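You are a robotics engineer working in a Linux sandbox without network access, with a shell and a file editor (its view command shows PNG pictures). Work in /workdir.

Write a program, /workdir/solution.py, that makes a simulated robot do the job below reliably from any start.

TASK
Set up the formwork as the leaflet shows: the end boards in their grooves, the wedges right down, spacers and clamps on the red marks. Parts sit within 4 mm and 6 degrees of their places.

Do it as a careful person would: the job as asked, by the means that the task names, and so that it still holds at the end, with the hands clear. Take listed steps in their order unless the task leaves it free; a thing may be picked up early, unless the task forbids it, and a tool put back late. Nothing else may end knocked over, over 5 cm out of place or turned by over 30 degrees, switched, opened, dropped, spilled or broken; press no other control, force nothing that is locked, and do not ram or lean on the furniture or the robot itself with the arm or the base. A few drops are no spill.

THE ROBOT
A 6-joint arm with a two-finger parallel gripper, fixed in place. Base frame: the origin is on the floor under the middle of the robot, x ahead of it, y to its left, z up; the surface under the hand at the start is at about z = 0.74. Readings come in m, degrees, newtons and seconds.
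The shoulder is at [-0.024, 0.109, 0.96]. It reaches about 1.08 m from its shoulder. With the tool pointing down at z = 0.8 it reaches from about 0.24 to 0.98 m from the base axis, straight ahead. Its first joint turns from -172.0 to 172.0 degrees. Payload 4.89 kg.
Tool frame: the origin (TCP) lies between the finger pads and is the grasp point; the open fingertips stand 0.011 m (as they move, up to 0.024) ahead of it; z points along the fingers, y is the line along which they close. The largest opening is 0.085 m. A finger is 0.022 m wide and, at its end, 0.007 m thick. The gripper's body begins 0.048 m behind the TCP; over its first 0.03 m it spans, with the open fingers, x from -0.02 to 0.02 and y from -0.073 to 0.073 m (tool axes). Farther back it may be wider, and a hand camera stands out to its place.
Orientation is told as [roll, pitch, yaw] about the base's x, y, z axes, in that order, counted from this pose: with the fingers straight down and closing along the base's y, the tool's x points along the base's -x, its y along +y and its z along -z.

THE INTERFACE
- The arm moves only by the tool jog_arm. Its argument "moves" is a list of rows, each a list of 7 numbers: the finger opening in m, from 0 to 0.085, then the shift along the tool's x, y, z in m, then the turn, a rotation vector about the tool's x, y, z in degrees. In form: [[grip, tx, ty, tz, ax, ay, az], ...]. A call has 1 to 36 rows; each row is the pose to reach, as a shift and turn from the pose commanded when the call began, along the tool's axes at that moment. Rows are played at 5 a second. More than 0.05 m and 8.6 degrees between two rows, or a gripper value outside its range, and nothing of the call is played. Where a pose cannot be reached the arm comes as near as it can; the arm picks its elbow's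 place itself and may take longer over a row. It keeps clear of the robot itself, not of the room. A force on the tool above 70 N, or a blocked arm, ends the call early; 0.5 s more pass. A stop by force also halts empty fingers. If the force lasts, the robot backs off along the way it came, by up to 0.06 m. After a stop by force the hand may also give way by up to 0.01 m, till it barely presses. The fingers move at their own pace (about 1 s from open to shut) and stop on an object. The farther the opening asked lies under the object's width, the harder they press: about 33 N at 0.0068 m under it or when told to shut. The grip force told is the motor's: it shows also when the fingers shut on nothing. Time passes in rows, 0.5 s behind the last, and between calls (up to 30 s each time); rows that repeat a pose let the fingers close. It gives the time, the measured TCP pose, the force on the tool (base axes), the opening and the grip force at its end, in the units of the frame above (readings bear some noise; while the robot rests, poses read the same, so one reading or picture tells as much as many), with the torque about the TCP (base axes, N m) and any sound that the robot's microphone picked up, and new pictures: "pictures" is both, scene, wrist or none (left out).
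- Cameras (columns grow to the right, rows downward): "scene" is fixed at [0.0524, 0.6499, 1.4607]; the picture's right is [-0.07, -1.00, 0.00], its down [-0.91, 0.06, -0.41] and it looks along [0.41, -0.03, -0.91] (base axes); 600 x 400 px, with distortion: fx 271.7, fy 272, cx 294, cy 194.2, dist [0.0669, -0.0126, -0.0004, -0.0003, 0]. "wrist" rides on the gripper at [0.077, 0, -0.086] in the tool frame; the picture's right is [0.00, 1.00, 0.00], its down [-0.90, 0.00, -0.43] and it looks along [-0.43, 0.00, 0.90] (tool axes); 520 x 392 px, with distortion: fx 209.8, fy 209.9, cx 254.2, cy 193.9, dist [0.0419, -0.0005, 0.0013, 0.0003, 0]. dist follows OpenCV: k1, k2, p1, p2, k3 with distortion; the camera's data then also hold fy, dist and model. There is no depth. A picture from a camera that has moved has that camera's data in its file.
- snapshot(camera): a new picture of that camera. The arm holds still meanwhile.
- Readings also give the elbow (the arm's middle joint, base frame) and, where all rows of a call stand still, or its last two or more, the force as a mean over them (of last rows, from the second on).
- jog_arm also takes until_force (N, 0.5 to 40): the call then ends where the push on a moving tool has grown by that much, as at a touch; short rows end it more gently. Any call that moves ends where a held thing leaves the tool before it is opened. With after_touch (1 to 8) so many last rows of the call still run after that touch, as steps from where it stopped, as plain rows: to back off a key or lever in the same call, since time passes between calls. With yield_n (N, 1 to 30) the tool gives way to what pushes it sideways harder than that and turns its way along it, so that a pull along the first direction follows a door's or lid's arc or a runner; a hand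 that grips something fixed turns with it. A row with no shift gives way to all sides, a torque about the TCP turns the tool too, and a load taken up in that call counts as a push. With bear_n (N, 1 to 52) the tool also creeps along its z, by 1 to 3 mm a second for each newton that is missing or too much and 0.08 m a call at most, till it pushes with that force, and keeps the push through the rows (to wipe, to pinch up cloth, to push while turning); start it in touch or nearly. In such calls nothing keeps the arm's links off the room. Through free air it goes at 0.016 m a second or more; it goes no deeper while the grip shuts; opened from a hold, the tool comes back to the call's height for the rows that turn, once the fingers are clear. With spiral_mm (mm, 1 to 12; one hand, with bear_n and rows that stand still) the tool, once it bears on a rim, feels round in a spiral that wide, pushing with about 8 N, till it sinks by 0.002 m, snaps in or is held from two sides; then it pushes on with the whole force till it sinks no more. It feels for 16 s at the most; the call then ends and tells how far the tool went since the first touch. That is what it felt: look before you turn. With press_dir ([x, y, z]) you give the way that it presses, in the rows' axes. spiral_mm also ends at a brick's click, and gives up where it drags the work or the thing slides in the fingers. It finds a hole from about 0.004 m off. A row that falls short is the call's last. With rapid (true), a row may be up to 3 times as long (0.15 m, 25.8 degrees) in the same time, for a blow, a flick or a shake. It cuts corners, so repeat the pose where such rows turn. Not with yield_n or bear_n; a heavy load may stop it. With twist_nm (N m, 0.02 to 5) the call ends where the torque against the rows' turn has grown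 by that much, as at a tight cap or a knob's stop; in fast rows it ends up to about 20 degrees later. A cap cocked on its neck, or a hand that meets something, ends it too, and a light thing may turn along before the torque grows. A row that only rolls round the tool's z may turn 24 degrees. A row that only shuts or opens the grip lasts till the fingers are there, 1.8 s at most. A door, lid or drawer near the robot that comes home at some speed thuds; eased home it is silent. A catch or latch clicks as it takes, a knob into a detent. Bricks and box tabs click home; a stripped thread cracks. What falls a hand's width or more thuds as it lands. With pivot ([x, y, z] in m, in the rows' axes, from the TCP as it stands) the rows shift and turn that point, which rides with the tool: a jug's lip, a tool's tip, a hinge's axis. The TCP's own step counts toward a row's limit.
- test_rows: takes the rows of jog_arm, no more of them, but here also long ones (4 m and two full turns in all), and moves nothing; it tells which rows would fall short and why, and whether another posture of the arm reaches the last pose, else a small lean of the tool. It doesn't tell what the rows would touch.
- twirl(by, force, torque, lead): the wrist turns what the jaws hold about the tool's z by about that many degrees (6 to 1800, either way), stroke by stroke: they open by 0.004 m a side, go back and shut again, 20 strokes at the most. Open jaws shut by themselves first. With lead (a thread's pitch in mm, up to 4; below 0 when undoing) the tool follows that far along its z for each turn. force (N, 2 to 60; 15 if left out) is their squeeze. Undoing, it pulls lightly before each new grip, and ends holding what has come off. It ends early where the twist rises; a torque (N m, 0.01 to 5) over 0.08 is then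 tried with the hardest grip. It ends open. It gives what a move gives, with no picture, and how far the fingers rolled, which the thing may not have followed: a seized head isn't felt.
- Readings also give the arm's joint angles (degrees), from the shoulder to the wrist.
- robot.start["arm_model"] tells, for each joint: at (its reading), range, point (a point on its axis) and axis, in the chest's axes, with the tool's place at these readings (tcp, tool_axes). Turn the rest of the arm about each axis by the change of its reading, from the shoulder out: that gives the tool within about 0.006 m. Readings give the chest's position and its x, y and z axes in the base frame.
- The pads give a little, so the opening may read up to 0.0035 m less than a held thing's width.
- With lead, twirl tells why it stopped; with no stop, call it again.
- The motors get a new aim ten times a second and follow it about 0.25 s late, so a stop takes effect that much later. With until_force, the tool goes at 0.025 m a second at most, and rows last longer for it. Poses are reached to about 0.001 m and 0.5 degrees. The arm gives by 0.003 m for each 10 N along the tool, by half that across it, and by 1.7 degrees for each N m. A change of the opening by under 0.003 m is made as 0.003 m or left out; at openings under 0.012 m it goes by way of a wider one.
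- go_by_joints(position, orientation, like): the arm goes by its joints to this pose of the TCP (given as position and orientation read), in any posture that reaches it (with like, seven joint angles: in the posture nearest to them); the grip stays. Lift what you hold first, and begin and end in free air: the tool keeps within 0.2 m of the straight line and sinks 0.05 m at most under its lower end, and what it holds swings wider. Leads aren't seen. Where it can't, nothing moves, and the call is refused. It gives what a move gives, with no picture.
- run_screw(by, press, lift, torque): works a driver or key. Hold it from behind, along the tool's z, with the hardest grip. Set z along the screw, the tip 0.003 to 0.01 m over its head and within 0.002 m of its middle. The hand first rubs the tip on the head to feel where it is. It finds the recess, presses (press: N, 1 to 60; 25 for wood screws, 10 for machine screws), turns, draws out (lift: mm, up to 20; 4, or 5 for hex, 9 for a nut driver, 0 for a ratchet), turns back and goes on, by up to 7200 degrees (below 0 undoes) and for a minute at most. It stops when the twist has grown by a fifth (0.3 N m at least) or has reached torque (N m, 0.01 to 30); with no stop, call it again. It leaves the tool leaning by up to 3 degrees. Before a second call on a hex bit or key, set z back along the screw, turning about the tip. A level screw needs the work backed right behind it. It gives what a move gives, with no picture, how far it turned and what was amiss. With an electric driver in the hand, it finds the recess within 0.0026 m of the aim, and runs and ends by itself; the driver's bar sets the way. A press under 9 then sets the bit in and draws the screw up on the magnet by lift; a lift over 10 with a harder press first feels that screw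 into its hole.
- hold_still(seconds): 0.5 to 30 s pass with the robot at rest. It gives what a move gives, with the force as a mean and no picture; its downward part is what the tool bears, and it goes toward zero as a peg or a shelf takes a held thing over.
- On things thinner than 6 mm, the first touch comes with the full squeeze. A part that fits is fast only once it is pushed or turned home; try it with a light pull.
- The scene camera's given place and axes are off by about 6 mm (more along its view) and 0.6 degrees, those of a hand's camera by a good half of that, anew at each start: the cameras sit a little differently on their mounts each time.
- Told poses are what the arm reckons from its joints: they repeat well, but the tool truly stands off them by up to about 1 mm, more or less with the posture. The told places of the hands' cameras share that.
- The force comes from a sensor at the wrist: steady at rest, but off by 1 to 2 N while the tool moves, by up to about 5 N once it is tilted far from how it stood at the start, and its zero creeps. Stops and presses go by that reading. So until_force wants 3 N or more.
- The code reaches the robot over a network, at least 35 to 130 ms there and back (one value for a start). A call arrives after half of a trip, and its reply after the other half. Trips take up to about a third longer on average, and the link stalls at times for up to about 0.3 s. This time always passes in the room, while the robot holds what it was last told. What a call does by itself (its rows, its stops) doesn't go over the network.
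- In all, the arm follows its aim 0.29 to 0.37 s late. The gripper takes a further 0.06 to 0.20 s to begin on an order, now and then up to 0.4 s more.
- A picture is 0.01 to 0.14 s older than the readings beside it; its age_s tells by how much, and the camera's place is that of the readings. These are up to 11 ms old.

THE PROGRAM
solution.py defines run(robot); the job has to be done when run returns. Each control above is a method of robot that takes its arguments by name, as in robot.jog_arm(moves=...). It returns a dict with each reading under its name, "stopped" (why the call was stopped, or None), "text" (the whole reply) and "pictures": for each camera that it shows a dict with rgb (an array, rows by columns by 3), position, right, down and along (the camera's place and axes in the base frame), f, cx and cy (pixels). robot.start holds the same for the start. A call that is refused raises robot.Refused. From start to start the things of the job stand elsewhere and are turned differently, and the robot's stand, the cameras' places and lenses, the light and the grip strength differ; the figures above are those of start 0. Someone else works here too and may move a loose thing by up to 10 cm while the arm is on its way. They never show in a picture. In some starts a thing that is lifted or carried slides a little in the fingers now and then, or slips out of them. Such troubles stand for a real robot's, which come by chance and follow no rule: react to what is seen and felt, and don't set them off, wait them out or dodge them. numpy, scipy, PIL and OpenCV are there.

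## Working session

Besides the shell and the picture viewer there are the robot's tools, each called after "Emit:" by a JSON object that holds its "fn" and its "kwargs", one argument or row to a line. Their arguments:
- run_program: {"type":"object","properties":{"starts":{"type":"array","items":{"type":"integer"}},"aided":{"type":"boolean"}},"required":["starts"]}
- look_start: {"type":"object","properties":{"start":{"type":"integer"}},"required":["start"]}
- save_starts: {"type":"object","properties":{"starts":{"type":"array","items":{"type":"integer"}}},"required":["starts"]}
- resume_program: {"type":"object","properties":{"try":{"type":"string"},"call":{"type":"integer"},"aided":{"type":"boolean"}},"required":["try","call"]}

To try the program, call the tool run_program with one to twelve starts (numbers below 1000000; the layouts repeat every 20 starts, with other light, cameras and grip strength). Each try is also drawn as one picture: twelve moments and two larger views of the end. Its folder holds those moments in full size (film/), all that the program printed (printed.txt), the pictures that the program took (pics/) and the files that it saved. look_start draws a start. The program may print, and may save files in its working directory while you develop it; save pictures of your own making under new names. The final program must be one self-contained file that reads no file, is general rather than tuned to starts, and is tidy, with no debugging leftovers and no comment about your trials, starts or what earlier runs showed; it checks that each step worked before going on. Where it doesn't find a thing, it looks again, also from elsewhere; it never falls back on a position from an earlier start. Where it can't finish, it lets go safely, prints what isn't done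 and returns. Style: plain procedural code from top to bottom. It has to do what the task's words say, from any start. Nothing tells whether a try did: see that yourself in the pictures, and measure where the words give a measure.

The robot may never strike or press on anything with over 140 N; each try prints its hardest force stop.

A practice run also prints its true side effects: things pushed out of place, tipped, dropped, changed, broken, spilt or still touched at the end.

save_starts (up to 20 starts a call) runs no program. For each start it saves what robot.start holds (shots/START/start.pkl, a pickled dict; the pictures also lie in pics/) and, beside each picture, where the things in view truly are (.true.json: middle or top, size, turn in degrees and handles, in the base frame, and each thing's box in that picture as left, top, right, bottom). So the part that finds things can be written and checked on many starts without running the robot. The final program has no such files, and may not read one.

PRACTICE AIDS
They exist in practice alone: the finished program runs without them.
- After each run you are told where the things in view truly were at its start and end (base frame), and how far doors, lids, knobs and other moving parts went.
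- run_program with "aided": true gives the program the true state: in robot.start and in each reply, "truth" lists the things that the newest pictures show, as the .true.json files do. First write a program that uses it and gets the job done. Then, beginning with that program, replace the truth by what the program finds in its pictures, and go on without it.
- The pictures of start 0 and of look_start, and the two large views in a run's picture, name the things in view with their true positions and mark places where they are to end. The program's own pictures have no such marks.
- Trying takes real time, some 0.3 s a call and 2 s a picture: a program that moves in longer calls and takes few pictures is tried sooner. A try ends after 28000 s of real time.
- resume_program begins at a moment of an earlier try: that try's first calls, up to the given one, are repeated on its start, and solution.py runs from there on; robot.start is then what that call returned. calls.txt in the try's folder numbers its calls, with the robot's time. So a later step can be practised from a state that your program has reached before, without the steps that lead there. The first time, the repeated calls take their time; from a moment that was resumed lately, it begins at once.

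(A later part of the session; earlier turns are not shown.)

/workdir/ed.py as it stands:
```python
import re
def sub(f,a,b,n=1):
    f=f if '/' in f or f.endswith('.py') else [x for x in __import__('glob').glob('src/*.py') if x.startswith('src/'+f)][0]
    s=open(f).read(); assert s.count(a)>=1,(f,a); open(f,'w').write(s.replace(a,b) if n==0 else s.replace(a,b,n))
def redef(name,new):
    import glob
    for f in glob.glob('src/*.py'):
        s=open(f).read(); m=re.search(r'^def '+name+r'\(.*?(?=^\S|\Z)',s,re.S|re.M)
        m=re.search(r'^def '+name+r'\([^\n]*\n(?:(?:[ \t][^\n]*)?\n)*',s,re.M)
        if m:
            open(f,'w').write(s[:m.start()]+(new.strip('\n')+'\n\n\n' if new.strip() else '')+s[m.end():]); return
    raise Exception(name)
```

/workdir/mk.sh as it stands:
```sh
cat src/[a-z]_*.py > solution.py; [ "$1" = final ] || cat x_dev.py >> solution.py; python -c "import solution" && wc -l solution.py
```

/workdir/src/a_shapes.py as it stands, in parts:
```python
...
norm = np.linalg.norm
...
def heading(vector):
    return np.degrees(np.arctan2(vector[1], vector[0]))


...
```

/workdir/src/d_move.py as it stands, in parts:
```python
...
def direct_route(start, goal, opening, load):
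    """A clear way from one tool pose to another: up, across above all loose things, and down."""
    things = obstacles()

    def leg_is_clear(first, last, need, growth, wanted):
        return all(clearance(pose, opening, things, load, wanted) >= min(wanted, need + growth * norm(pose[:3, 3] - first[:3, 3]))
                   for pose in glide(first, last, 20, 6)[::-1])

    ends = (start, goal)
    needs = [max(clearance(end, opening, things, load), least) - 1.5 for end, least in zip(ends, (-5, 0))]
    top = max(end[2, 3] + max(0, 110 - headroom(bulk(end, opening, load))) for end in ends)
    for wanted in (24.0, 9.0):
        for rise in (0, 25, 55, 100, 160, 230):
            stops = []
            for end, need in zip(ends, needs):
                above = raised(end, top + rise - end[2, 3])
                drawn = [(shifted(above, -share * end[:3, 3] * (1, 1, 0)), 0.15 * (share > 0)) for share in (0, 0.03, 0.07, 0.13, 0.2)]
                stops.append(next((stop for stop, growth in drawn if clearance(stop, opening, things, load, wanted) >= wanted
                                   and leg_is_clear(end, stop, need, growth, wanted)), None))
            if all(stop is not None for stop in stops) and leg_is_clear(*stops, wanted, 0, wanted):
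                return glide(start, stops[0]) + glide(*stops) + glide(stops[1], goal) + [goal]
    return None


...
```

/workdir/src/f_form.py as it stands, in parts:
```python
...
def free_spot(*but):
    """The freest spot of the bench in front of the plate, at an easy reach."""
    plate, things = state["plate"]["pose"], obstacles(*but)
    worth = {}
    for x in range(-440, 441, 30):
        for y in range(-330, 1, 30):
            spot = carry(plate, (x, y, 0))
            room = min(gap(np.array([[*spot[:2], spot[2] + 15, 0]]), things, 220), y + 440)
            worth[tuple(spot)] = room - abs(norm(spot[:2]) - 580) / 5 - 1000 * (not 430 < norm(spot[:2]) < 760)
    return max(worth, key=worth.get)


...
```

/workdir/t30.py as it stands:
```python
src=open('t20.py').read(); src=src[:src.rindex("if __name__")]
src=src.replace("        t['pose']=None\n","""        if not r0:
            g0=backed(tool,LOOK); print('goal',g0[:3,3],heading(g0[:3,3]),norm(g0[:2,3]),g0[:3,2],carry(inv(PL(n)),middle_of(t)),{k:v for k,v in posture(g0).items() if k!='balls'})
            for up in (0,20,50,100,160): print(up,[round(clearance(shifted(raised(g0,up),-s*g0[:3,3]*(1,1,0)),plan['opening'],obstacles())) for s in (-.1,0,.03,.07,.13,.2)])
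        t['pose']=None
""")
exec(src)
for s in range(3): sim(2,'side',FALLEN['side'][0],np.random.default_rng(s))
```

```bash
cd /workdir && python - <<'E'
from ed import *
sub('d',"0.15 * (share > 0)) for share in (0, 0.03, 0.07, 0.13, 0.2)]","0.15 * (share != 0))\n                         for share in (0, 0.03, 0.07, 0.13, 0.2, -0.07, -0.15)]")
sub('f',"""            worth[tuple(spot)] = room - abs(norm(spot[:2]) - 580) / 5 - 1000 * (not 430 < norm(spot[:2]) < 760)""",
"""            awkward = abs(norm(spot[:2]) - 580) / 5 + 3 * max(0, heading(spot) - 65)
            worth[tuple(spot)] = room - awkward - 1000 * (not 430 < norm(spot[:2]) < 760)""")
E
sh mk.sh && export OMP_NUM_THREADS=1 OPENBLAS_NUM_THREADS=1 && python t30.py; (python t5.py 0 1 2 3 4 5 6 7 8 9 > /tmp/a.txt & python t5.py 10 11 12 13 14 15 16 17 18 19 > /tmp/b.txt; wait; cat /tmp/a.txt /tmp/b.txt)
```

```text
1997 solution.py
2 side [90.  0.  0.] c37 w70 30/60 [ 7. 12. 35.]->[1. 0. 0.] | c11 w21 45/45 [10.  0. 68.]->home 4s
2 side [90.  0.  0.] c37 w70 30/60 [-7. 12. 35.]->[-1.  0.  0.] | c11 w21 45/45 [10.  0. 68.]->home 4s
2 side [90.  0.  0.] c45 w70 30/60 [-67.  12.  35.]->[-1.  0.  0.] | c11 w21 45/45 [10.  0. 68.]->home 4s
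0 si 2/0/0|si 3/15/15|en 0/0/0|en 1/0/0|we 2/0/3|we 15/30/30|sp 5/0/18|sp 8/0/18|ba 8/0/16|ba 8/4/16|pi 0/0/0|pi 0/0/0|cl 4/15/15/11|cl 3/15/15/16 10s
1 si 0/0/0|si 0/0/0|en 0/0/0|en 0/0/0|we 2/0/3|we 2/0/3|sp 5/0/18|sp 5/0/18|ba 8/0/16|ba 8/0/16|pi 0/0/0|pi 0/0/0|cl 3/15/15|cl 3/15/15/16 10s
2 si 1/0/0|si 1/0/0|en 0/0/0|en 0/0/0|we 2/0/3|we 2/0/3|sp 5/0/18|sp 5/0/18|ba 8/0/16|ba 8/0/16|pi 0/0/0|pi 3/15/15|cl 3/15/15|cl 3/15/15/16 8s
3 si 1/0/0|si 0/0/0|en 0/0/0|en 0/0/0|we 3/8/4|we 5/15/12|sp 5/0/18|sp 5/0/18|ba 8/0/16|ba 8/0/16|pi 0/0/0|pi 0/0/0|cl 3/15/15|cl 3/15/15/16 10s
4 si 1/0/0|si 1/0/0|en 0/0/0|en 1/0/0|we 2/0/3|we 2/0/3|sp 5/0/18|sp 5/0/18|ba 8/0/16|ba 8/0/16|pi 0/0/0|pi 0/0/0|cl 3/15/15|cl 3/15/15/16 10s
5 si 0/0/0|si 0/0/0|en 0/0/0|en 0/0/0|we 2/0/3|we 2/0/3|sp 5/0/18|sp 5/0/18|ba 8/0/16|ba 8/0/16|pi 0/0/0|pi 1/0/0|cl 3/15/15|cl 3/15/15/16 8s
6 si 0/0/0|si 1/0/0|en 0/0/0|en 0/0/0|we 2/0/3|we 4/15/12|sp 5/0/18|sp 5/0/18|ba 8/0/16|ba 8/0/16|pi 0/0/0|pi 2/8/8|cl 3/15/15|cl 3/15/15/16 8s
7 si 1/0/0|si 1/0/0|en 0/0/0|en 0/0/0|we 3/8/4|we 4/0/3|sp 5/0/18|sp 5/0/18|ba 8/0/16|ba 8/0/16|pi 0/0/0|pi 4/23/23|cl 3/15/15|cl 3/15/15/16 8s
8 si 0/0/0|si 1/0/0|en 0/0/0|en 0/0/0|we 2/0/3|we 2/0/3|sp 5/0/18|sp 5/0/18|ba 9/12/16|ba 12/16/16|pi 0/0/0|pi 0/0/0|cl 3/15/15|cl 3/15/15/16 11s
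9 si 1/0/0|si 2/8/8|en 0/0/0|en 0/0/0|we 2/0/3|we 3/0/3|sp 5/0/18|sp 5/0/18|ba 13/16/16|ba 16/20/16|pi 0/0/0|pi 0/0/0|cl 3/15/15|cl 3/15/15/16 8s
10 si 1/0/0|si 1/0/0|en 0/0/0|en 0/0/0|we 2/0/3|we 2/0/3|sp 5/0/18|sp 5/0/18|ba 8/0/16|ba 8/0/16|pi 0/0/0|pi 0/0/0|cl 4/15/15/11|cl 3/15/15/16 9s
11 si 0/0/0|si 0/0/0|en 0/0/0|en 0/0/0|we 2/0/3|we 2/0/3|sp 5/0/18|sp 5/0/18|ba 8/0/16|ba 8/0/16|pi 0/0/0|pi 1/8/8|cl 3/15/15|cl 3/15/15/16 10s
12 si 0/0/0|si 0/0/0|en 0/0/0|en 0/0/0|we 2/0/3|we 3/8/4|sp 5/0/18|sp 9/0/18/11|ba 8/0/16|ba 8/0/16|pi 4/22/23|pi 6/23/23|cl 3/15/15|cl 3/15/15/16 10s
13 si 1/0/0|si 1/0/0|en 0/0/0|en 0/0/0|we 2/0/3|we 2/0/3|sp 5/0/18|sp 5/0/18|ba 8/0/16|ba 8/0/16|pi 0/0/0|pi 0/0/0|cl 3/15/15|cl 3/15/15/16 11s
14 si 0/0/0|si 1/0/0|en 0/0/0|en 0/0/0|we 2/0/3|we 2/0/3|sp 5/0/18|sp 5/0/18|ba 8/0/16|ba 8/0/16|pi 0/0/0|pi 3/15/15|cl 3/15/15|cl 3/15/15/16 9s
15 si 1/0/0|si 1/0/0|en 0/0/0|en 0/0/0|we 2/0/3|wedge NONE(1)|sp 5/0/18|sp 5/0/18|ba 8/0/16|ba 8/0/16|pi 0/0/0|pi 0/0/0|cl 3/15/15|cl 3/15/15/16 8s
16 si 1/0/0|si 1/0/0|en 0/0/0|en 0/0/0|we 2/0/3|we 19/27/57|sp 5/0/18|sp 5/0/18|ba 8/0/16|ba 8/0/16|pi 0/0/0|pi 0/0/0|cl 3/15/15|cl 3/15/15/16 7s
17 si 1/0/0|si 1/0/0|en 0/0/0|en 0/0/0|we 2/0/3|we 2/0/3|sp 5/0/18|sp 5/0/18|ba 8/4/16|ba 9/12/16|pi 0/0/0|pi 0/0/0|cl 3/15/15|cl 3/15/15/16 11s
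18 si 1/0/0|si 1/0/0|en 0/0/0|en 0/0/0|we 2/0/3|we 2/0/3|sp 5/0/18|sp 5/0/18|ba 8/0/16|ba 8/0/16|pi 0/0/0|pi 0/0/0|cl 3/15/15|cl 3/15/15/16 9s
19 si 1/0/0|si 1/0/0|en 0/0/0|en 0/0/0|we 2/0/3|we 2/0/3|sp 5/0/18|sp 5/0/18|ba 8/0/16|ba 8/0/16|pi 0/0/0|pi 0/0/0|cl 3/15/15|cl 3/15/15/16 8s
```

```bash
cd /workdir && sed -i 's/^DROPS = .*/DROPS = 0/; s/^MOVES = .*/MOVES = 0/' x_dev.py && sh mk.sh && rm -rf src_v3 && cp -r src src_v3
```

```text
1997 solution.py
```

Emit:
{"fn": "run_program", "kwargs": {
  "starts": [60,61,62,63,64,65,66,67,68,69,70,71]
}}

```text
start 60: the program ran to its end; ended at 703 s after 313 calls; force stops 0; side effects: none; picture: runs/017_start60/film.png
truly, at the start (base frame, m): side board middle [0.273, 0.756, 0.775], turned 45.0 degrees; end board middle [0.61, 0.39, 0.775], turned 23.0 degrees; oak wedge middle [0.669, 0.561, 0.782], turned 147.0 degrees; bar spacer middle [0.455, 0.18, 0.753], turned 57.0 degrees; reinforcing bar middle [0.149, 0.889, 0.757], turned -52.0 degrees; duct pipe middle [0.554, 0.341, 0.775], turned 18.0 degrees; form clamp middle [0.687, 0.277, 0.761], turned -42.0 degrees; side board middle [0.344, 0.895, 0.775], turned 48.0 degrees; end board middle [0.645, 0.45, 0.775], turned 47.0 degrees; oak wedge middle [0.878, 0.571, 0.782], turned -133.0 degrees; bar spacer middle [0.469, 0.353, 0.753], turned -40.0 degrees; reinforcing bar middle [0.174, 0.856, 0.757], turned -52.0 degrees; duct pipe middle [0.738, 0.143, 0.775], turned 109.0 degrees; form clamp middle [0.741, 0.269, 0.761], turned -48.0 degrees
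truly, at the end (base frame, m): side board middle [0.475, 0.631, 0.796], turned -45.0 degrees; end board middle [0.342, 0.674, 0.796], turned -45.0 degrees; oak wedge middle [0.401, 0.503, 0.804], turned 135.0 degrees; bar spacer middle [0.492, 0.525, 0.774], turned 45.0 degrees; reinforcing bar middle [0.413, 0.57, 0.783], turned 45.0 degrees; duct pipe middle [0.456, 0.562, 0.796], turned 43.0 degrees; form clamp middle [0.371, 0.647, 0.824], turned -45.0 degrees; side board middle [0.387, 0.542, 0.796], turned 135.0 degrees; end board middle [0.519, 0.499, 0.796], turned 135.0 degrees; oak wedge middle [0.346, 0.558, 0.804], turned -45.0 degrees; bar spacer middle [0.371, 0.647, 0.774], turned 45.0 degrees; reinforcing bar middle [0.449, 0.604, 0.783], turned 45.0 degrees; duct pipe middle [0.407, 0.612, 0.796], turned 151.0 degrees; form clamp middle [0.491, 0.527, 0.824], turned -45.0 degrees; leaflet middle [0.663, 0.779, 0.873], turned -42.0 degrees; bar rack middle [0.161, 0.873, 0.75], turned -52.0 degrees
The formwork is set up. 0 slips 0 other

start 61: the program ran to its end; ended at 685 s after 310 calls; force stops 0; side effects: none; picture: runs/017_start61/film.png
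truly, at the start (base frame, m): side board middle [0.599, 0.136, 0.775], turned 169.0 degrees; end board middle [0.551, -0.335, 0.775], turned 3.0 degrees; oak wedge middle [0.747, -0.252, 0.782], turned 30.0 degrees; bar spacer middle [0.367, -0.351, 0.753], turned -39.0 degrees; reinforcing bar middle [0.54, 0.362, 0.757], turned -75.0 degrees; duct pipe middle [0.811, -0.287, 0.775], turned 147.0 degrees; form clamp middle [0.63, -0.473, 0.761], turned -83.0 degrees; side board middle [0.641, 0.229, 0.775], turned 3.0 degrees; end board middle [0.68, -0.333, 0.775], turned -6.0 degrees; oak wedge middle [0.788, -0.431, 0.788], turned -95.0 degrees; bar spacer middle [0.491, -0.296, 0.753], turned -66.0 degrees; reinforcing bar middle [0.55, 0.322, 0.757], turned -75.0 degrees; duct pipe middle [0.422, -0.509, 0.775], turned -42.0 degrees; form clamp middle [0.663, -0.569, 0.761], turned -86.0 degrees
truly, at the end (base frame, m): side board middle [0.557, -0.09, 0.796], turned 90.0 degrees; end board middle [0.62, -0.215, 0.796], turned 90.0 degrees; oak wedge middle [0.539, -0.127, 0.804], turned 90.0 degrees; bar spacer middle [0.62, -0.176, 0.774], turned 0.0 degrees; reinforcing bar middle [0.596, -0.09, 0.783], turned 180.0 degrees; duct pipe middle [0.62, -0.055, 0.796], turned 158.0 degrees; form clamp middle [0.62, -0.005, 0.824], turned -90.0 degrees; side board middle [0.683, -0.09, 0.796], turned -90.0 degrees; end board middle [0.619, 0.035, 0.796], turned 90.0 degrees; oak wedge middle [0.539, -0.051, 0.804], turned -90.0 degrees; bar spacer middle [0.621, -0.004, 0.774], turned 0.0 degrees; reinforcing bar middle [0.646, -0.09, 0.783], turned 180.0 degrees; duct pipe middle [0.62, -0.124, 0.796], turned -7.0 degrees; form clamp middle [0.62, -0.175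, 0.824], turned -90.0 degrees; leaflet middle [0.944, 0.038, 0.873], turned -84.0 degrees; wedge stand middle [0.791, -0.397, 0.758], turned -95.0 degrees
The formwork is set up. 0 slips 0 other

start 62: the program ran to its end; ended at 846 s after 366 calls; force stops 0; side effects: none; picture: runs/017_start62/film.png
truly, at the start (base frame, m): side board middle [0.245, 0.725, 0.775], turned -132.0 degrees; end board middle [0.678, 0.395, 0.775], turned 48.0 degrees; oak wedge middle [0.622, 0.62, 0.782], turned -165.0 degrees; bar spacer middle [0.486, 0.282, 0.753], turned 177.0 degrees; reinforcing bar middle [0.061, 0.831, 0.757], turned -20.0 degrees; duct pipe middle [0.816, 0.549, 0.775], turned 17.0 degrees; form clamp middle [0.608, 0.295, 0.761], turned -47.0 degrees; side board middle [0.245, 0.846, 0.775], turned 47.0 degrees; end board middle [0.697, 0.434, 0.775], turned 54.0 degrees; oak wedge middle [0.769, 0.456, 0.788], turned -50.0 degrees; bar spacer middle [0.566, 0.377, 0.753], turned -5.0 degrees; reinforcing bar middle [0.099, 0.818, 0.757], turned -20.0 degrees; duct pipe middle [0.77, 0.307, 0.775], turned 125.0 degrees; form clamp middle [0.717, 0.153, 0.761], turned -5.0 degrees
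truly, at the end (base frame, m): side board middle [0.476, 0.631, 0.796], turned -45.0 degrees; end board middle [0.343, 0.675, 0.796], turned 135.0 degrees; oak wedge middle [0.348, 0.556, 0.804], turned 135.0 degrees; bar spacer middle [0.493, 0.525, 0.774], turned -135.0 degrees; reinforcing bar middle [0.414, 0.569, 0.783], turned 45.0 degrees; duct pipe middle [0.406, 0.611, 0.796], turned 37.0 degrees; form clamp middle [0.492, 0.527, 0.824], turned -45.0 degrees; side board middle [0.388, 0.543, 0.796], turned 135.0 degrees; end board middle [0.52, 0.499, 0.796], turned 135.0 degrees; oak wedge middle [0.401, 0.504, 0.804], turned -45.0 degrees; bar spacer middle [0.37, 0.648, 0.774], turned 45.0 degrees; reinforcing bar middle [0.449, 0.604, 0.783], turned 45.0 degrees; duct pipe middle [0.456, 0.563, 0.796], turned 149.0 degrees; form clamp middle [0.372, 0.647, 0.824], turned -45.0 degrees; leaflet middle [0.609, 0.831, 0.873], turned -43.0 degrees; wedge stand middle [0.747, 0.482, 0.758], turned -50.0 degrees
The formwork is set up. 0 slips 1 other

start 63: the program ran to its end; ended at 697 s after 311 calls; force stops 0; side effects: none; picture: runs/017_start63/film.png
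truly, at the start (base frame, m): side board middle [0.336, 0.698, 0.775], turned -132.0 degrees; end board middle [0.703, 0.32, 0.775], turned 47.0 degrees; oak wedge middle [0.832, 0.436, 0.788], turned -21.0 degrees; bar spacer middle [0.626, 0.158, 0.753], turned 128.0 degrees; reinforcing bar middle [0.228, 0.812, 0.757], turned -61.0 degrees; duct pipe middle [0.765, 0.487, 0.775], turned 77.0 degrees; form clamp middle [0.767, 0.224, 0.761], turned -46.0 degrees; side board middle [0.308, 0.746, 0.775], turned 45.0 degrees; end board middle [0.76, 0.36, 0.775], turned 62.0 degrees; oak wedge middle [0.895, 0.411, 0.788], turned -21.0 degrees; bar spacer middle [0.647, 0.311, 0.753], turned 134.0 degrees; reinforcing bar middle [0.247, 0.776, 0.757], turned -61.0 degrees; duct pipe middle [0.858, 0.192, 0.775], turned -14.0 degrees; form clamp middle [0.791, 0.084, 0.761], turned -48.0 degrees
truly, at the end (base frame, m): side board middle [0.458, 0.472, 0.796], turned 135.0 degrees; end board middle [0.413, 0.604, 0.796], turned 135.0 degrees; oak wedge middle [0.472, 0.432, 0.804], turned 135.0 degrees; bar spacer middle [0.563, 0.456, 0.774], turned -135.0 degrees; reinforcing bar middle [0.485, 0.499, 0.783], turned -135.0 degrees; duct pipe middle [0.477, 0.541, 0.796], turned 91.0 degrees; form clamp middle [0.562, 0.456, 0.824], turned -45.0 degrees; side board middle [0.546, 0.56, 0.796], turned -45.0 degrees; end board middle [0.59, 0.428, 0.796], turned 135.0 degrees; oak wedge middle [0.418, 0.486, 0.804], turned 135.0 degrees; bar spacer middle [0.44, 0.578, 0.774], turned -135.0 degrees; reinforcing bar middle [0.52, 0.535, 0.783], turned -135.0 degrees; duct pipe middle [0.527, 0.492, 0.796], turned 16.0 degrees; form clamp middle [0.442, 0.576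, 0.824], turned -45.0 degrees; leaflet middle [0.736, 0.766, 0.873], turned -43.0 degrees; bar rack middle [0.238, 0.794, 0.75], turned -61.0 degrees
The formwork is set up. 0 slips 0 other

start 64: the program ran to its end; ended at 776 s after 342 calls; force stops 0; side effects: none; picture: runs/017_start64/film.png
truly, at the start (base frame, m): side board middle [0.686, 0.375, 0.775], turned 176.0 degrees; end board middle [0.648, -0.135, 0.775], turned 7.0 degrees; oak wedge middle [0.861, -0.168, 0.782], turned -66.0 degrees; bar spacer middle [0.434, -0.141, 0.753], turned -139.0 degrees; reinforcing bar middle [0.555, 0.608, 0.757], turned -87.0 degrees; duct pipe middle [0.64, -0.353, 0.775], turned -173.0 degrees; form clamp middle [0.673, -0.25, 0.761], turned -91.0 degrees; side board middle [0.664, 0.459, 0.775], turned 5.0 degrees; end board middle [0.735, -0.123, 0.775], turned -9.0 degrees; oak wedge middle [0.799, -0.15, 0.788], turned -89.0 degrees; bar spacer middle [0.593, -0.077, 0.753], turned 103.0 degrees; reinforcing bar middle [0.557, 0.567, 0.757], turned -87.0 degrees; duct pipe middle [0.861, -0.23, 0.775], turned 173.0 degrees; form clamp middle [0.595, -0.299, 0.761], turned -88.0 degrees; wedge stand middle [0.798, -0.116, 0.758], turned -89.0 degrees
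truly, at the end (base frame, m): side board middle [0.682, 0.159, 0.796], turned -90.0 degrees; end board middle [0.619, 0.034, 0.796], turned 90.0 degrees; oak wedge middle [0.539, 0.197, 0.804], turned -90.0 degrees; bar spacer middle [0.62, 0.246, 0.774], turned -180.0 degrees; reinforcing bar middle [0.595, 0.16, 0.783], turned 0.0 degrees; duct pipe middle [0.62, 0.125, 0.796], turned -123.0 degrees; form clamp middle [0.62, 0.245, 0.824], turned -90.0 degrees; side board middle [0.557, 0.159, 0.796], turned 90.0 degrees; end board middle [0.62, 0.284, 0.796], turned 90.0 degrees; oak wedge middle [0.539, 0.122, 0.804], turned -90.0 degrees; bar spacer middle [0.62, 0.073, 0.774], turned 180.0 degrees; reinforcing bar middle [0.644, 0.16, 0.783], turned 0.0 degrees; duct pipe middle [0.62, 0.195, 0.796], turned -169.0 degrees; form clamp middle [0.62, 0.075, 0.824], turned -90.0 degrees; leaflet middle [0.96, 0.158, 0.873], turned -87.0 degrees; wedge stand middle [0.798, -0.116, 0.758], turned -89.0 degrees
The formwork is set up. 0 slips 0 other

start 65: the program ran to its end; ended at 720 s after 314 calls; force stops 0; side effects: none; picture: runs/017_start65/film.png
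truly, at the start (base frame, m): side board middle [0.253, 0.564, 0.775], turned -130.0 degrees; end board middle [0.681, 0.318, 0.775], turned 35.0 degrees; oak wedge middle [0.668, 0.462, 0.782], turned -147.0 degrees; bar spacer middle [0.472, 0.15, 0.753], turned 149.0 degrees; reinforcing bar middle [0.1, 0.746, 0.757], turned -23.0 degrees; duct pipe middle [0.903, 0.268, 0.775], turned -93.0 degrees; form clamp middle [0.733, 0.137, 0.761], turned 152.0 degrees; side board middle [0.288, 0.729, 0.775], turned 57.0 degrees; end board middle [0.732, 0.345, 0.775], turned 51.0 degrees; oak wedge middle [0.82, 0.339, 0.788], turned -43.0 degrees; bar spacer middle [0.67, 0.237, 0.753], turned -68.0 degrees; reinforcing bar middle [0.138, 0.73, 0.757], turned -23.0 degrees; duct pipe middle [0.826, 0.25, 0.775], turned -135.0 degrees; form clamp middle [0.805, 0.065, 0.761], turned -67.0 degrees
truly, at the end (base frame, m): side board middle [0.422, 0.437, 0.796], turned 135.0 degrees; end board middle [0.378, 0.569, 0.796], turned 135.0 degrees; oak wedge middle [0.383, 0.451, 0.804], turned -45.0 degrees; bar spacer middle [0.525, 0.422, 0.774], turned -135.0 degrees; reinforcing bar middle [0.449, 0.463, 0.783], turned -135.0 degrees; duct pipe middle [0.442, 0.506, 0.796], turned -60.0 degrees; form clamp middle [0.406, 0.541, 0.824], turned 135.0 degrees; side board middle [0.511, 0.525, 0.796], turned -45.0 degrees; end board middle [0.555, 0.392, 0.796], turned 135.0 degrees; oak wedge middle [0.436, 0.397, 0.804], turned -45.0 degrees; bar spacer middle [0.405, 0.542, 0.774], turned 45.0 degrees; reinforcing bar middle [0.484, 0.498, 0.783], turned -135.0 degrees; duct pipe middle [0.491, 0.456, 0.796], turned -109.0 degrees; form clamp middle [0.527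, 0.42, 0.824], turned -45.0 degrees; leaflet middle [0.744, 0.632, 0.873], turned -45.0 degrees; wedge stand middle [0.795, 0.363, 0.758], turned -43.0 degrees
The formwork is set up. 0 slips 0 other

start 66: the program ran to its end; ended at 920 s after 373 calls; force stops 0; side effects: none; picture: runs/017_start66/film.png
truly, at the start (base frame, m): side board middle [0.397, 0.658, 0.775], turned 53.0 degrees; end board middle [0.731, 0.309, 0.775], turned 43.0 degrees; oak wedge middle [0.674, 0.545, 0.782], turned -17.0 degrees; bar spacer middle [0.656, 0.179, 0.753], turned -31.0 degrees; reinforcing bar middle [0.245, 0.828, 0.757], turned -34.0 degrees; duct pipe middle [0.474, 0.186, 0.775], turned -10.0 degrees; form clamp middle [0.782, 0.17, 0.761], turned -33.0 degrees; side board middle [0.349, 0.743, 0.775], turned 46.0 degrees; end board middle [0.83, 0.324, 0.775], turned 57.0 degrees; oak wedge middle [0.914, 0.35, 0.788], turned -41.0 degrees; bar spacer middle [0.678, 0.246, 0.753], turned -60.0 degrees; reinforcing bar middle [0.279, 0.805, 0.757], turned -34.0 degrees; duct pipe middle [0.953, 0.239, 0.775], turned -114.0 degrees; form clamp middle [0.813, 0.077, 0.761], turned -46.0 degrees
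truly, at the end (base frame, m): side board middle [0.582, 0.525, 0.796], turned -45.0 degrees; end board middle [0.449, 0.568, 0.796], turned 135.0 degrees; oak wedge middle [0.507, 0.397, 0.804], turned -45.0 degrees; bar spacer middle [0.599, 0.419, 0.774], turned 45.0 degrees; reinforcing bar middle [0.52, 0.464, 0.783], turned -135.0 degrees; duct pipe middle [0.562, 0.456, 0.796], turned 6.0 degrees; form clamp middle [0.478, 0.541, 0.824], turned -45.0 degrees; side board middle [0.494, 0.436, 0.796], turned 135.0 degrees; end board middle [0.626, 0.392, 0.796], turned 135.0 degrees; oak wedge middle [0.454, 0.451, 0.804], turned 135.0 degrees; bar spacer middle [0.477, 0.542, 0.774], turned 45.0 degrees; reinforcing bar middle [0.555, 0.499, 0.783], turned -135.0 degrees; duct pipe middle [0.512, 0.506, 0.796], turned -95.0 degrees; form clamp middle [0.598, 0.421, 0.824], turned -45.0 degrees; leaflet middle [0.777, 0.681, 0.873], turned -40.0 degrees; bar rack middle [0.262, 0.816, 0.75], turned -34.0 degrees
The formwork is set up. 1 slips 1 other

start 67: the program ran to its end; ended at 800 s after 336 calls; force stops 0; side effects: none; picture: runs/017_start67/film.png
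truly, at the start (base frame, m): side board middle [0.274, 0.717, 0.775], turned -133.0 degrees; end board middle [0.664, 0.388, 0.775], turned 36.0 degrees; oak wedge middle [0.682, 0.629, 0.782], turned 30.0 degrees; bar spacer middle [0.439, 0.296, 0.753], turned 79.0 degrees; reinforcing bar middle [0.14, 0.858, 0.757], turned -29.0 degrees; duct pipe middle [0.563, 0.311, 0.775], turned 160.0 degrees; form clamp middle [0.875, 0.365, 0.761], turned -63.0 degrees; side board middle [0.405, 0.774, 0.775], turned 43.0 degrees; end board middle [0.754, 0.422, 0.775], turned 36.0 degrees; oak wedge middle [0.834, 0.447, 0.788], turned -43.0 degrees; bar spacer middle [0.7, 0.278, 0.753], turned -139.0 degrees; reinforcing bar middle [0.176, 0.838, 0.757], turned -29.0 degrees; duct pipe middle [0.914, 0.487, 0.775], turned -22.0 degrees; form clamp middle [0.669, 0.16, 0.761], turned -37.0 degrees
truly, at the end (base frame, m): side board middle [0.458, 0.542, 0.796], turned 135.0 degrees; end board middle [0.414, 0.675, 0.796], turned 135.0 degrees; oak wedge middle [0.472, 0.503, 0.804], turned 135.0 degrees; bar spacer middle [0.441, 0.647, 0.774], turned 45.0 degrees; reinforcing bar middle [0.484, 0.569, 0.783], turned -135.0 degrees; duct pipe middle [0.526, 0.562, 0.796], turned -170.0 degrees; form clamp middle [0.562, 0.527, 0.824], turned -45.0 degrees; side board middle [0.547, 0.631, 0.796], turned -45.0 degrees; end board middle [0.59, 0.498, 0.796], turned 135.0 degrees; oak wedge middle [0.418, 0.556, 0.804], turned 135.0 degrees; bar spacer middle [0.563, 0.526, 0.774], turned -135.0 degrees; reinforcing bar middle [0.519, 0.604, 0.783], turned -135.0 degrees; duct pipe middle [0.477, 0.611, 0.796], turned -9.0 degrees; form clamp middle [0.442, 0.647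, 0.824], turned -45.0 degrees; leaflet middle [0.772, 0.738, 0.873], turned -44.0 degrees; wedge stand middle [0.809, 0.471, 0.758], turned -43.0 degrees
The formwork is set up. 0 slips 0 other

start 68: the program ran to its end; ended at 667 s after 311 calls; force stops 0; side effects: none; picture: runs/017_start68/film.png
truly, at the start (base frame, m): side board middle [0.39, 0.708, 0.775], turned -143.0 degrees; end board middle [0.699, 0.263, 0.775], turned 57.0 degrees; oak wedge middle [0.78, 0.421, 0.788], turned -44.0 degrees; bar spacer middle [0.43, 0.25, 0.753], turned 55.0 degrees; reinforcing bar middle [0.301, 0.926, 0.757], turned -57.0 degrees; duct pipe middle [0.659, 0.586, 0.775], turned 175.0 degrees; form clamp middle [0.847, 0.301, 0.761], turned -51.0 degrees; side board middle [0.351, 0.767, 0.775], turned 48.0 degrees; end board middle [0.738, 0.349, 0.775], turned 34.0 degrees; oak wedge middle [0.828, 0.374, 0.788], turned -44.0 degrees; bar spacer middle [0.588, 0.201, 0.753], turned -18.0 degrees; reinforcing bar middle [0.323, 0.891, 0.757], turned -57.0 degrees; duct pipe middle [0.718, 0.525, 0.775], turned -157.0 degrees; form clamp middle [0.645, 0.081, 0.761], turned -48.0 degrees
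truly, at the end (base frame, m): side board middle [0.458, 0.472, 0.796], turned 135.0 degrees; end board middle [0.59, 0.427, 0.796], turned 135.0 degrees; oak wedge middle [0.472, 0.432, 0.804], turned -45.0 degrees; bar spacer middle [0.441, 0.577, 0.774], turned 45.0 degrees; reinforcing bar middle [0.484, 0.498, 0.783], turned -136.0 degrees; duct pipe middle [0.478, 0.541, 0.796], turned -168.0 degrees; form clamp middle [0.562, 0.456, 0.824], turned -45.0 degrees; side board middle [0.547, 0.559, 0.796], turned -45.0 degrees; end board middle [0.414, 0.604, 0.796], turned 135.0 degrees; oak wedge middle [0.418, 0.486, 0.804], turned -45.0 degrees; bar spacer middle [0.562, 0.454, 0.774], turned 45.0 degrees; reinforcing bar middle [0.519, 0.533, 0.783], turned -136.0 degrees; duct pipe middle [0.526, 0.492, 0.796], turned -152.0 degrees; form clamp middle [0.442, 0.576, 0.824], turned -45.0 degrees; leaflet middle [0.763, 0.74, 0.873], turned -43.0 degrees; wedge stand middle [0.804, 0.398, 0.758], turned -45.0 degrees
The formwork is set up. 0 slips 0 other

start 69: the program ran to its end; ended at 703 s after 309 calls; force stops 0; side effects: none; picture: runs/017_start69/film.png
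truly, at the start (base frame, m): side board middle [0.208, 0.758, 0.775], turned -134.0 degrees; end board middle [0.64, 0.506, 0.775], turned 52.0 degrees; oak wedge middle [0.651, 0.594, 0.782], turned -155.0 degrees; bar spacer middle [0.362, 0.363, 0.753], turned -138.0 degrees; reinforcing bar middle [0.186, 0.987, 0.757], turned -53.0 degrees; duct pipe middle [0.553, 0.209, 0.775], turned -157.0 degrees; form clamp middle [0.761, 0.436, 0.761], turned -54.0 degrees; side board middle [0.248, 0.878, 0.775], turned 38.0 degrees; end board middle [0.697, 0.512, 0.775], turned 47.0 degrees; oak wedge middle [0.767, 0.535, 0.788], turned -45.0 degrees; bar spacer middle [0.591, 0.453, 0.753], turned -25.0 degrees; reinforcing bar middle [0.211, 0.954, 0.757], turned -53.0 degrees; duct pipe middle [0.591, 0.321, 0.775], turned -41.0 degrees; form clamp middle [0.715, 0.205, 0.761], turned -34.0 degrees
truly, at the end (base frame, m): side board middle [0.476, 0.702, 0.796], turned -45.0 degrees; end board middle [0.52, 0.569, 0.796], turned 135.0 degrees; oak wedge middle [0.402, 0.573, 0.804], turned 135.0 degrees; bar spacer middle [0.493, 0.597, 0.774], turned -135.0 degrees; reinforcing bar middle [0.414, 0.64, 0.783], turned 45.0 degrees; duct pipe middle [0.407, 0.682, 0.796], turned -100.0 degrees; form clamp middle [0.492, 0.597, 0.824], turned -45.0 degrees; side board middle [0.388, 0.613, 0.796], turned 135.0 degrees; end board middle [0.343, 0.745, 0.796], turned 135.0 degrees; oak wedge middle [0.348, 0.627, 0.804], turned -45.0 degrees; bar spacer middle [0.371, 0.719, 0.774], turned 45.0 degrees; reinforcing bar middle [0.449, 0.675, 0.783], turned 45.0 degrees; duct pipe middle [0.456, 0.633, 0.796], turned -11.0 degrees; form clamp middle [0.371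, 0.717, 0.824], turned -45.0 degrees; leaflet middle [0.713, 0.854, 0.873], turned -41.0 degrees; bar rack middle [0.199, 0.97, 0.75], turned -53.0 degrees
The formwork is set up. 0 slips 0 other

start 70: the program ran to its end; ended at 916 s after 374 calls; force stops 0; side effects: none; picture: runs/017_start70/film.png
truly, at the start (base frame, m): side board middle [0.571, 0.325, 0.775], turned -174.0 degrees; end board middle [0.617, -0.173, 0.775], turned 0.0 degrees; oak wedge middle [0.792, -0.019, 0.782], turned -65.0 degrees; bar spacer middle [0.52, -0.129, 0.753], turned 88.0 degrees; reinforcing bar middle [0.547, 0.562, 0.757], turned -60.0 degrees; duct pipe middle [0.411, -0.157, 0.775], turned 74.0 degrees; form clamp middle [0.61, -0.28, 0.761], turned -90.0 degrees; side board middle [0.736, 0.404, 0.775], turned 7.0 degrees; end board middle [0.706, -0.148, 0.775], turned -7.0 degrees; oak wedge middle [0.791, -0.277, 0.782], turned -42.0 degrees; bar spacer middle [0.579, -0.13, 0.753], turned 87.0 degrees; reinforcing bar middle [0.567, 0.526, 0.757], turned -60.0 degrees; duct pipe middle [0.88, -0.216, 0.775], turned -25.0 degrees; form clamp middle [0.664, -0.321, 0.761], turned -87.0 degrees; wedge stand middle [0.77, -0.18, 0.758], turned -90.0 degrees; leaflet middle [0.929, 0.067, 0.873], turned -88.0 degrees
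truly, at the end (base frame, m): side board middle [0.557, 0.111, 0.796], turned 90.0 degrees; end board middle [0.619, -0.014, 0.796], turned 90.0 degrees; oak wedge middle [0.539, 0.073, 0.804], turned -90.0 degrees; bar spacer middle [0.619, 0.025, 0.774], turned 180.0 degrees; reinforcing bar middle [0.594, 0.111, 0.783], turned -179.0 degrees; duct pipe middle [0.62, 0.076, 0.796], turned 118.0 degrees; form clamp middle [0.619, 0.026, 0.824], turned -90.0 degrees; side board middle [0.681, 0.111, 0.796], turned -90.0 degrees; end board middle [0.619, 0.236, 0.796], turned 90.0 degrees; oak wedge middle [0.539, 0.148, 0.804], turned -90.0 degrees; bar spacer middle [0.618, 0.196, 0.774], turned -180.0 degrees; reinforcing bar middle [0.644, 0.11, 0.783], turned -180.0 degrees; duct pipe middle [0.62, 0.145, 0.796], turned 5.0 degrees; form clamp middle [0.62, 0.196, 0.824], turned -90.0 degrees; leaflet middle [0.929, 0.067, 0.873], turned -88.0 degrees; wedge stand middle [0.77, -0.18, 0.758], turned -90.0 degrees
The formwork is set up. 2 slips 0 other

start 71: the program ran to its end; ended at 2232 s after 758 calls; force stops 0; side effects: none; picture: runs/017_start71/film.png
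truly, at the start (base frame, m): side board middle [0.586, 0.246, 0.775], turned 178.0 degrees; end board middle [0.655, -0.287, 0.775], turned -4.0 degrees; oak wedge middle [0.75, -0.179, 0.782], turned -24.0 degrees; bar spacer middle [0.417, -0.321, 0.753], turned 73.0 degrees; reinforcing bar middle [0.561, 0.416, 0.757], turned -82.0 degrees; duct pipe middle [0.425, -0.179, 0.775], turned 137.0 degrees; form clamp middle [0.639, -0.382, 0.761], turned -94.0 degrees; side board middle [0.661, 0.301, 0.775], turned -3.0 degrees; end board middle [0.704, -0.269, 0.775], turned 9.0 degrees; oak wedge middle [0.904, -0.261, 0.782], turned 55.0 degrees; bar spacer middle [0.591, -0.296, 0.753], turned -90.0 degrees; reinforcing bar middle [0.567, 0.375, 0.757], turned -82.0 degrees; duct pipe middle [0.806, -0.52, 0.775], turned 148.0 degrees; form clamp middle [0.482, -0.475, 0.761], turned 114.0 degrees; wedge stand middle [0.77, -0.28, 0.758], turned -90.0 degrees
truly, at the end (base frame, m): side board middle [0.558, 0.011, 0.796], turned 90.0 degrees; end board middle [0.62, 0.135, 0.796], turned -90.0 degrees; oak wedge middle [0.539, -0.028, 0.804], turned 90.0 degrees; bar spacer middle [0.619, -0.076, 0.774], turned -180.0 degrees; reinforcing bar middle [0.595, 0.01, 0.783], turned 180.0 degrees; duct pipe middle [0.62, -0.024, 0.796], turned 162.0 degrees; form clamp middle [0.62, 0.095, 0.824], turned -90.0 degrees; side board middle [0.683, 0.01, 0.796], turned -90.0 degrees; end board middle [0.62, -0.114, 0.796], turned 90.0 degrees; oak wedge middle [0.54, 0.048, 0.804], turned 90.0 degrees; bar spacer middle [0.619, 0.095, 0.774], turned 0.0 degrees; reinforcing bar middle [0.644, 0.01, 0.783], turned 180.0 degrees; duct pipe middle [0.62, 0.045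, 0.796], turned 174.0 degrees; form clamp middle [0.62, -0.074, 0.824], turned -90.0 degrees; leaflet middle [0.957, 0.017, 0.873], turned -91.0 degrees; bar rack middle [0.564, 0.396, 0.75], turned -82.0 degrees
The formwork is set up. 5 slips 2 other
```

```bash
cd /workdir; ls runs/017_start60; cat tr.sh; for n in 62 66 70 71; do echo "== $n"; grep -n "PRINT\|STOP\|SHORT\|LOST" runs/017_start$n/trace.txt | cut -c1-220; done
```

```text
calls.txt
film
film.png
log.pkl
pics
printed.txt
solution.py
trace.txt
# usage: sh tr.sh RUN  -> condensed story
grep "DROP\|STOP\|PRINT\|likeliest\| take \|LOST\|put_away\|drag\|make_room\|press\|cpu\|Error" runs/$1/trace.txt | grep -v "test drop\|slipped\|raise " | sed 's/; the commanded pose is now the measured one//; s/stopped in //; s/ grasp \[[^]]*\]//; s/ c[0-9]* p/ p/; s/  */ /g; s/\[ /[/g; s/\.[0-9]\([] ]\)/\1/g' | awk '/ take /{ if ($0 ~ /up\[-?0\.?0?, -?0\.?0?, -?1/ && $0 !~ /cost [2-9][0-9]/) next } {print}' | cut -c1-130
== 62
64:[470 c198 p62] PRINT spacer: the fingers did not close on the part
125:[846 c366 p109] PRINT The formwork is set up.
== 66
58:[421 c175 p52] PRINT spacer: the fingers did not close on the part
109:[784 c324 p95] STOP stopped in row 6: the held thing left the tool; the commanded pose is now the measured one [] 0.0 [-0.5, -1.2, -1.7]
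110:[786 c324 p95] PRINT clamp: the part slipped out of the fingers
123:[920 c373 p112] PRINT The formwork is set up.
== 70
6:[117 c40 p17] STOP stopped in row 6: the held thing left the tool; the commanded pose is now the measured one [] 0.0 [0.3, -0.2, -0.6]
7:[118 c40 p17] PRINT side board: the part slipped out of the fingers
14:[252 c77 p31] STOP stopped in row 4: the held thing left the tool; the commanded pose is now the measured one [] 0.0 [1.0, 0.3, -1.3]
15:[254 c77 p31] PRINT side board: the part slipped out of the fingers
123:[916 c374 p110] PRINT The formwork is set up.
== 71
20:[204 c78 p27] STOP stopped in row 6: the held thing left the tool; the commanded pose is now the measured one [] 0.0 [-0.3, -0.5, -0.3]
21:[206 c78 p27] PRINT end board: the part slipped out of the fingers
23:[236 c91 p32]   review end LOST [298.   33.7  -0.1] [  0.   -0.  175.6]
24:[236 c91 p32]   review spacer LOST [306.3 -30.5   0. ] [-0.   0.  -0.4]
36:[528 c150 p59]   review clamp LOST [392.6  18.1  -0.8] [-0.   0.  85.5]
50:[737 c201 p76] STOP stopped in row 5: the held thing left the tool; the commanded pose is now the measured one [] 0.0 [-0.9, -0.4, 0.8]
51:[738 c201 p76] PRINT end board: the part slipped out of the fingers
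66:[876 c249 p94]   review clamp LOST [414.8  14.2  -0.4] [  -0.     0.  -110.7]
67:[876 c249 p94] PRINT end board: things are not where they were
85:[1101 c325 p119] STOP stopped in row 17: the held thing left the tool; the commanded pose is now the measured one ['heard: thud'] 0.0 [-0.9, -0.6, 1.7]
86:[1105 c325 p119] PRINT end board: the part slipped out of the fingers
119:[1404 c439 p153] PRINT spacer: the fingers did not close on the part
138:[1615 c513 p177] STOP stopped in row 13: the held thing left the tool; the commanded pose is now the measured one ['heard: thud'] 0.0 [-2.2, -0.6, 2.4]
139:[1618 c513 p177] PRINT spacer: the part slipped out of the fingers
183:[1936 c647 p215] STOP stopped in row 6: the held thing left the tool; the commanded pose is now the measured one ['heard: thud'] 0.0 [0.3, -1.5, 0.9]
184:[1938 c647 p215] PRINT clamp: the part slipped out of the fingers
220:[2232 c758 p249] PRINT The formwork is set up.
```

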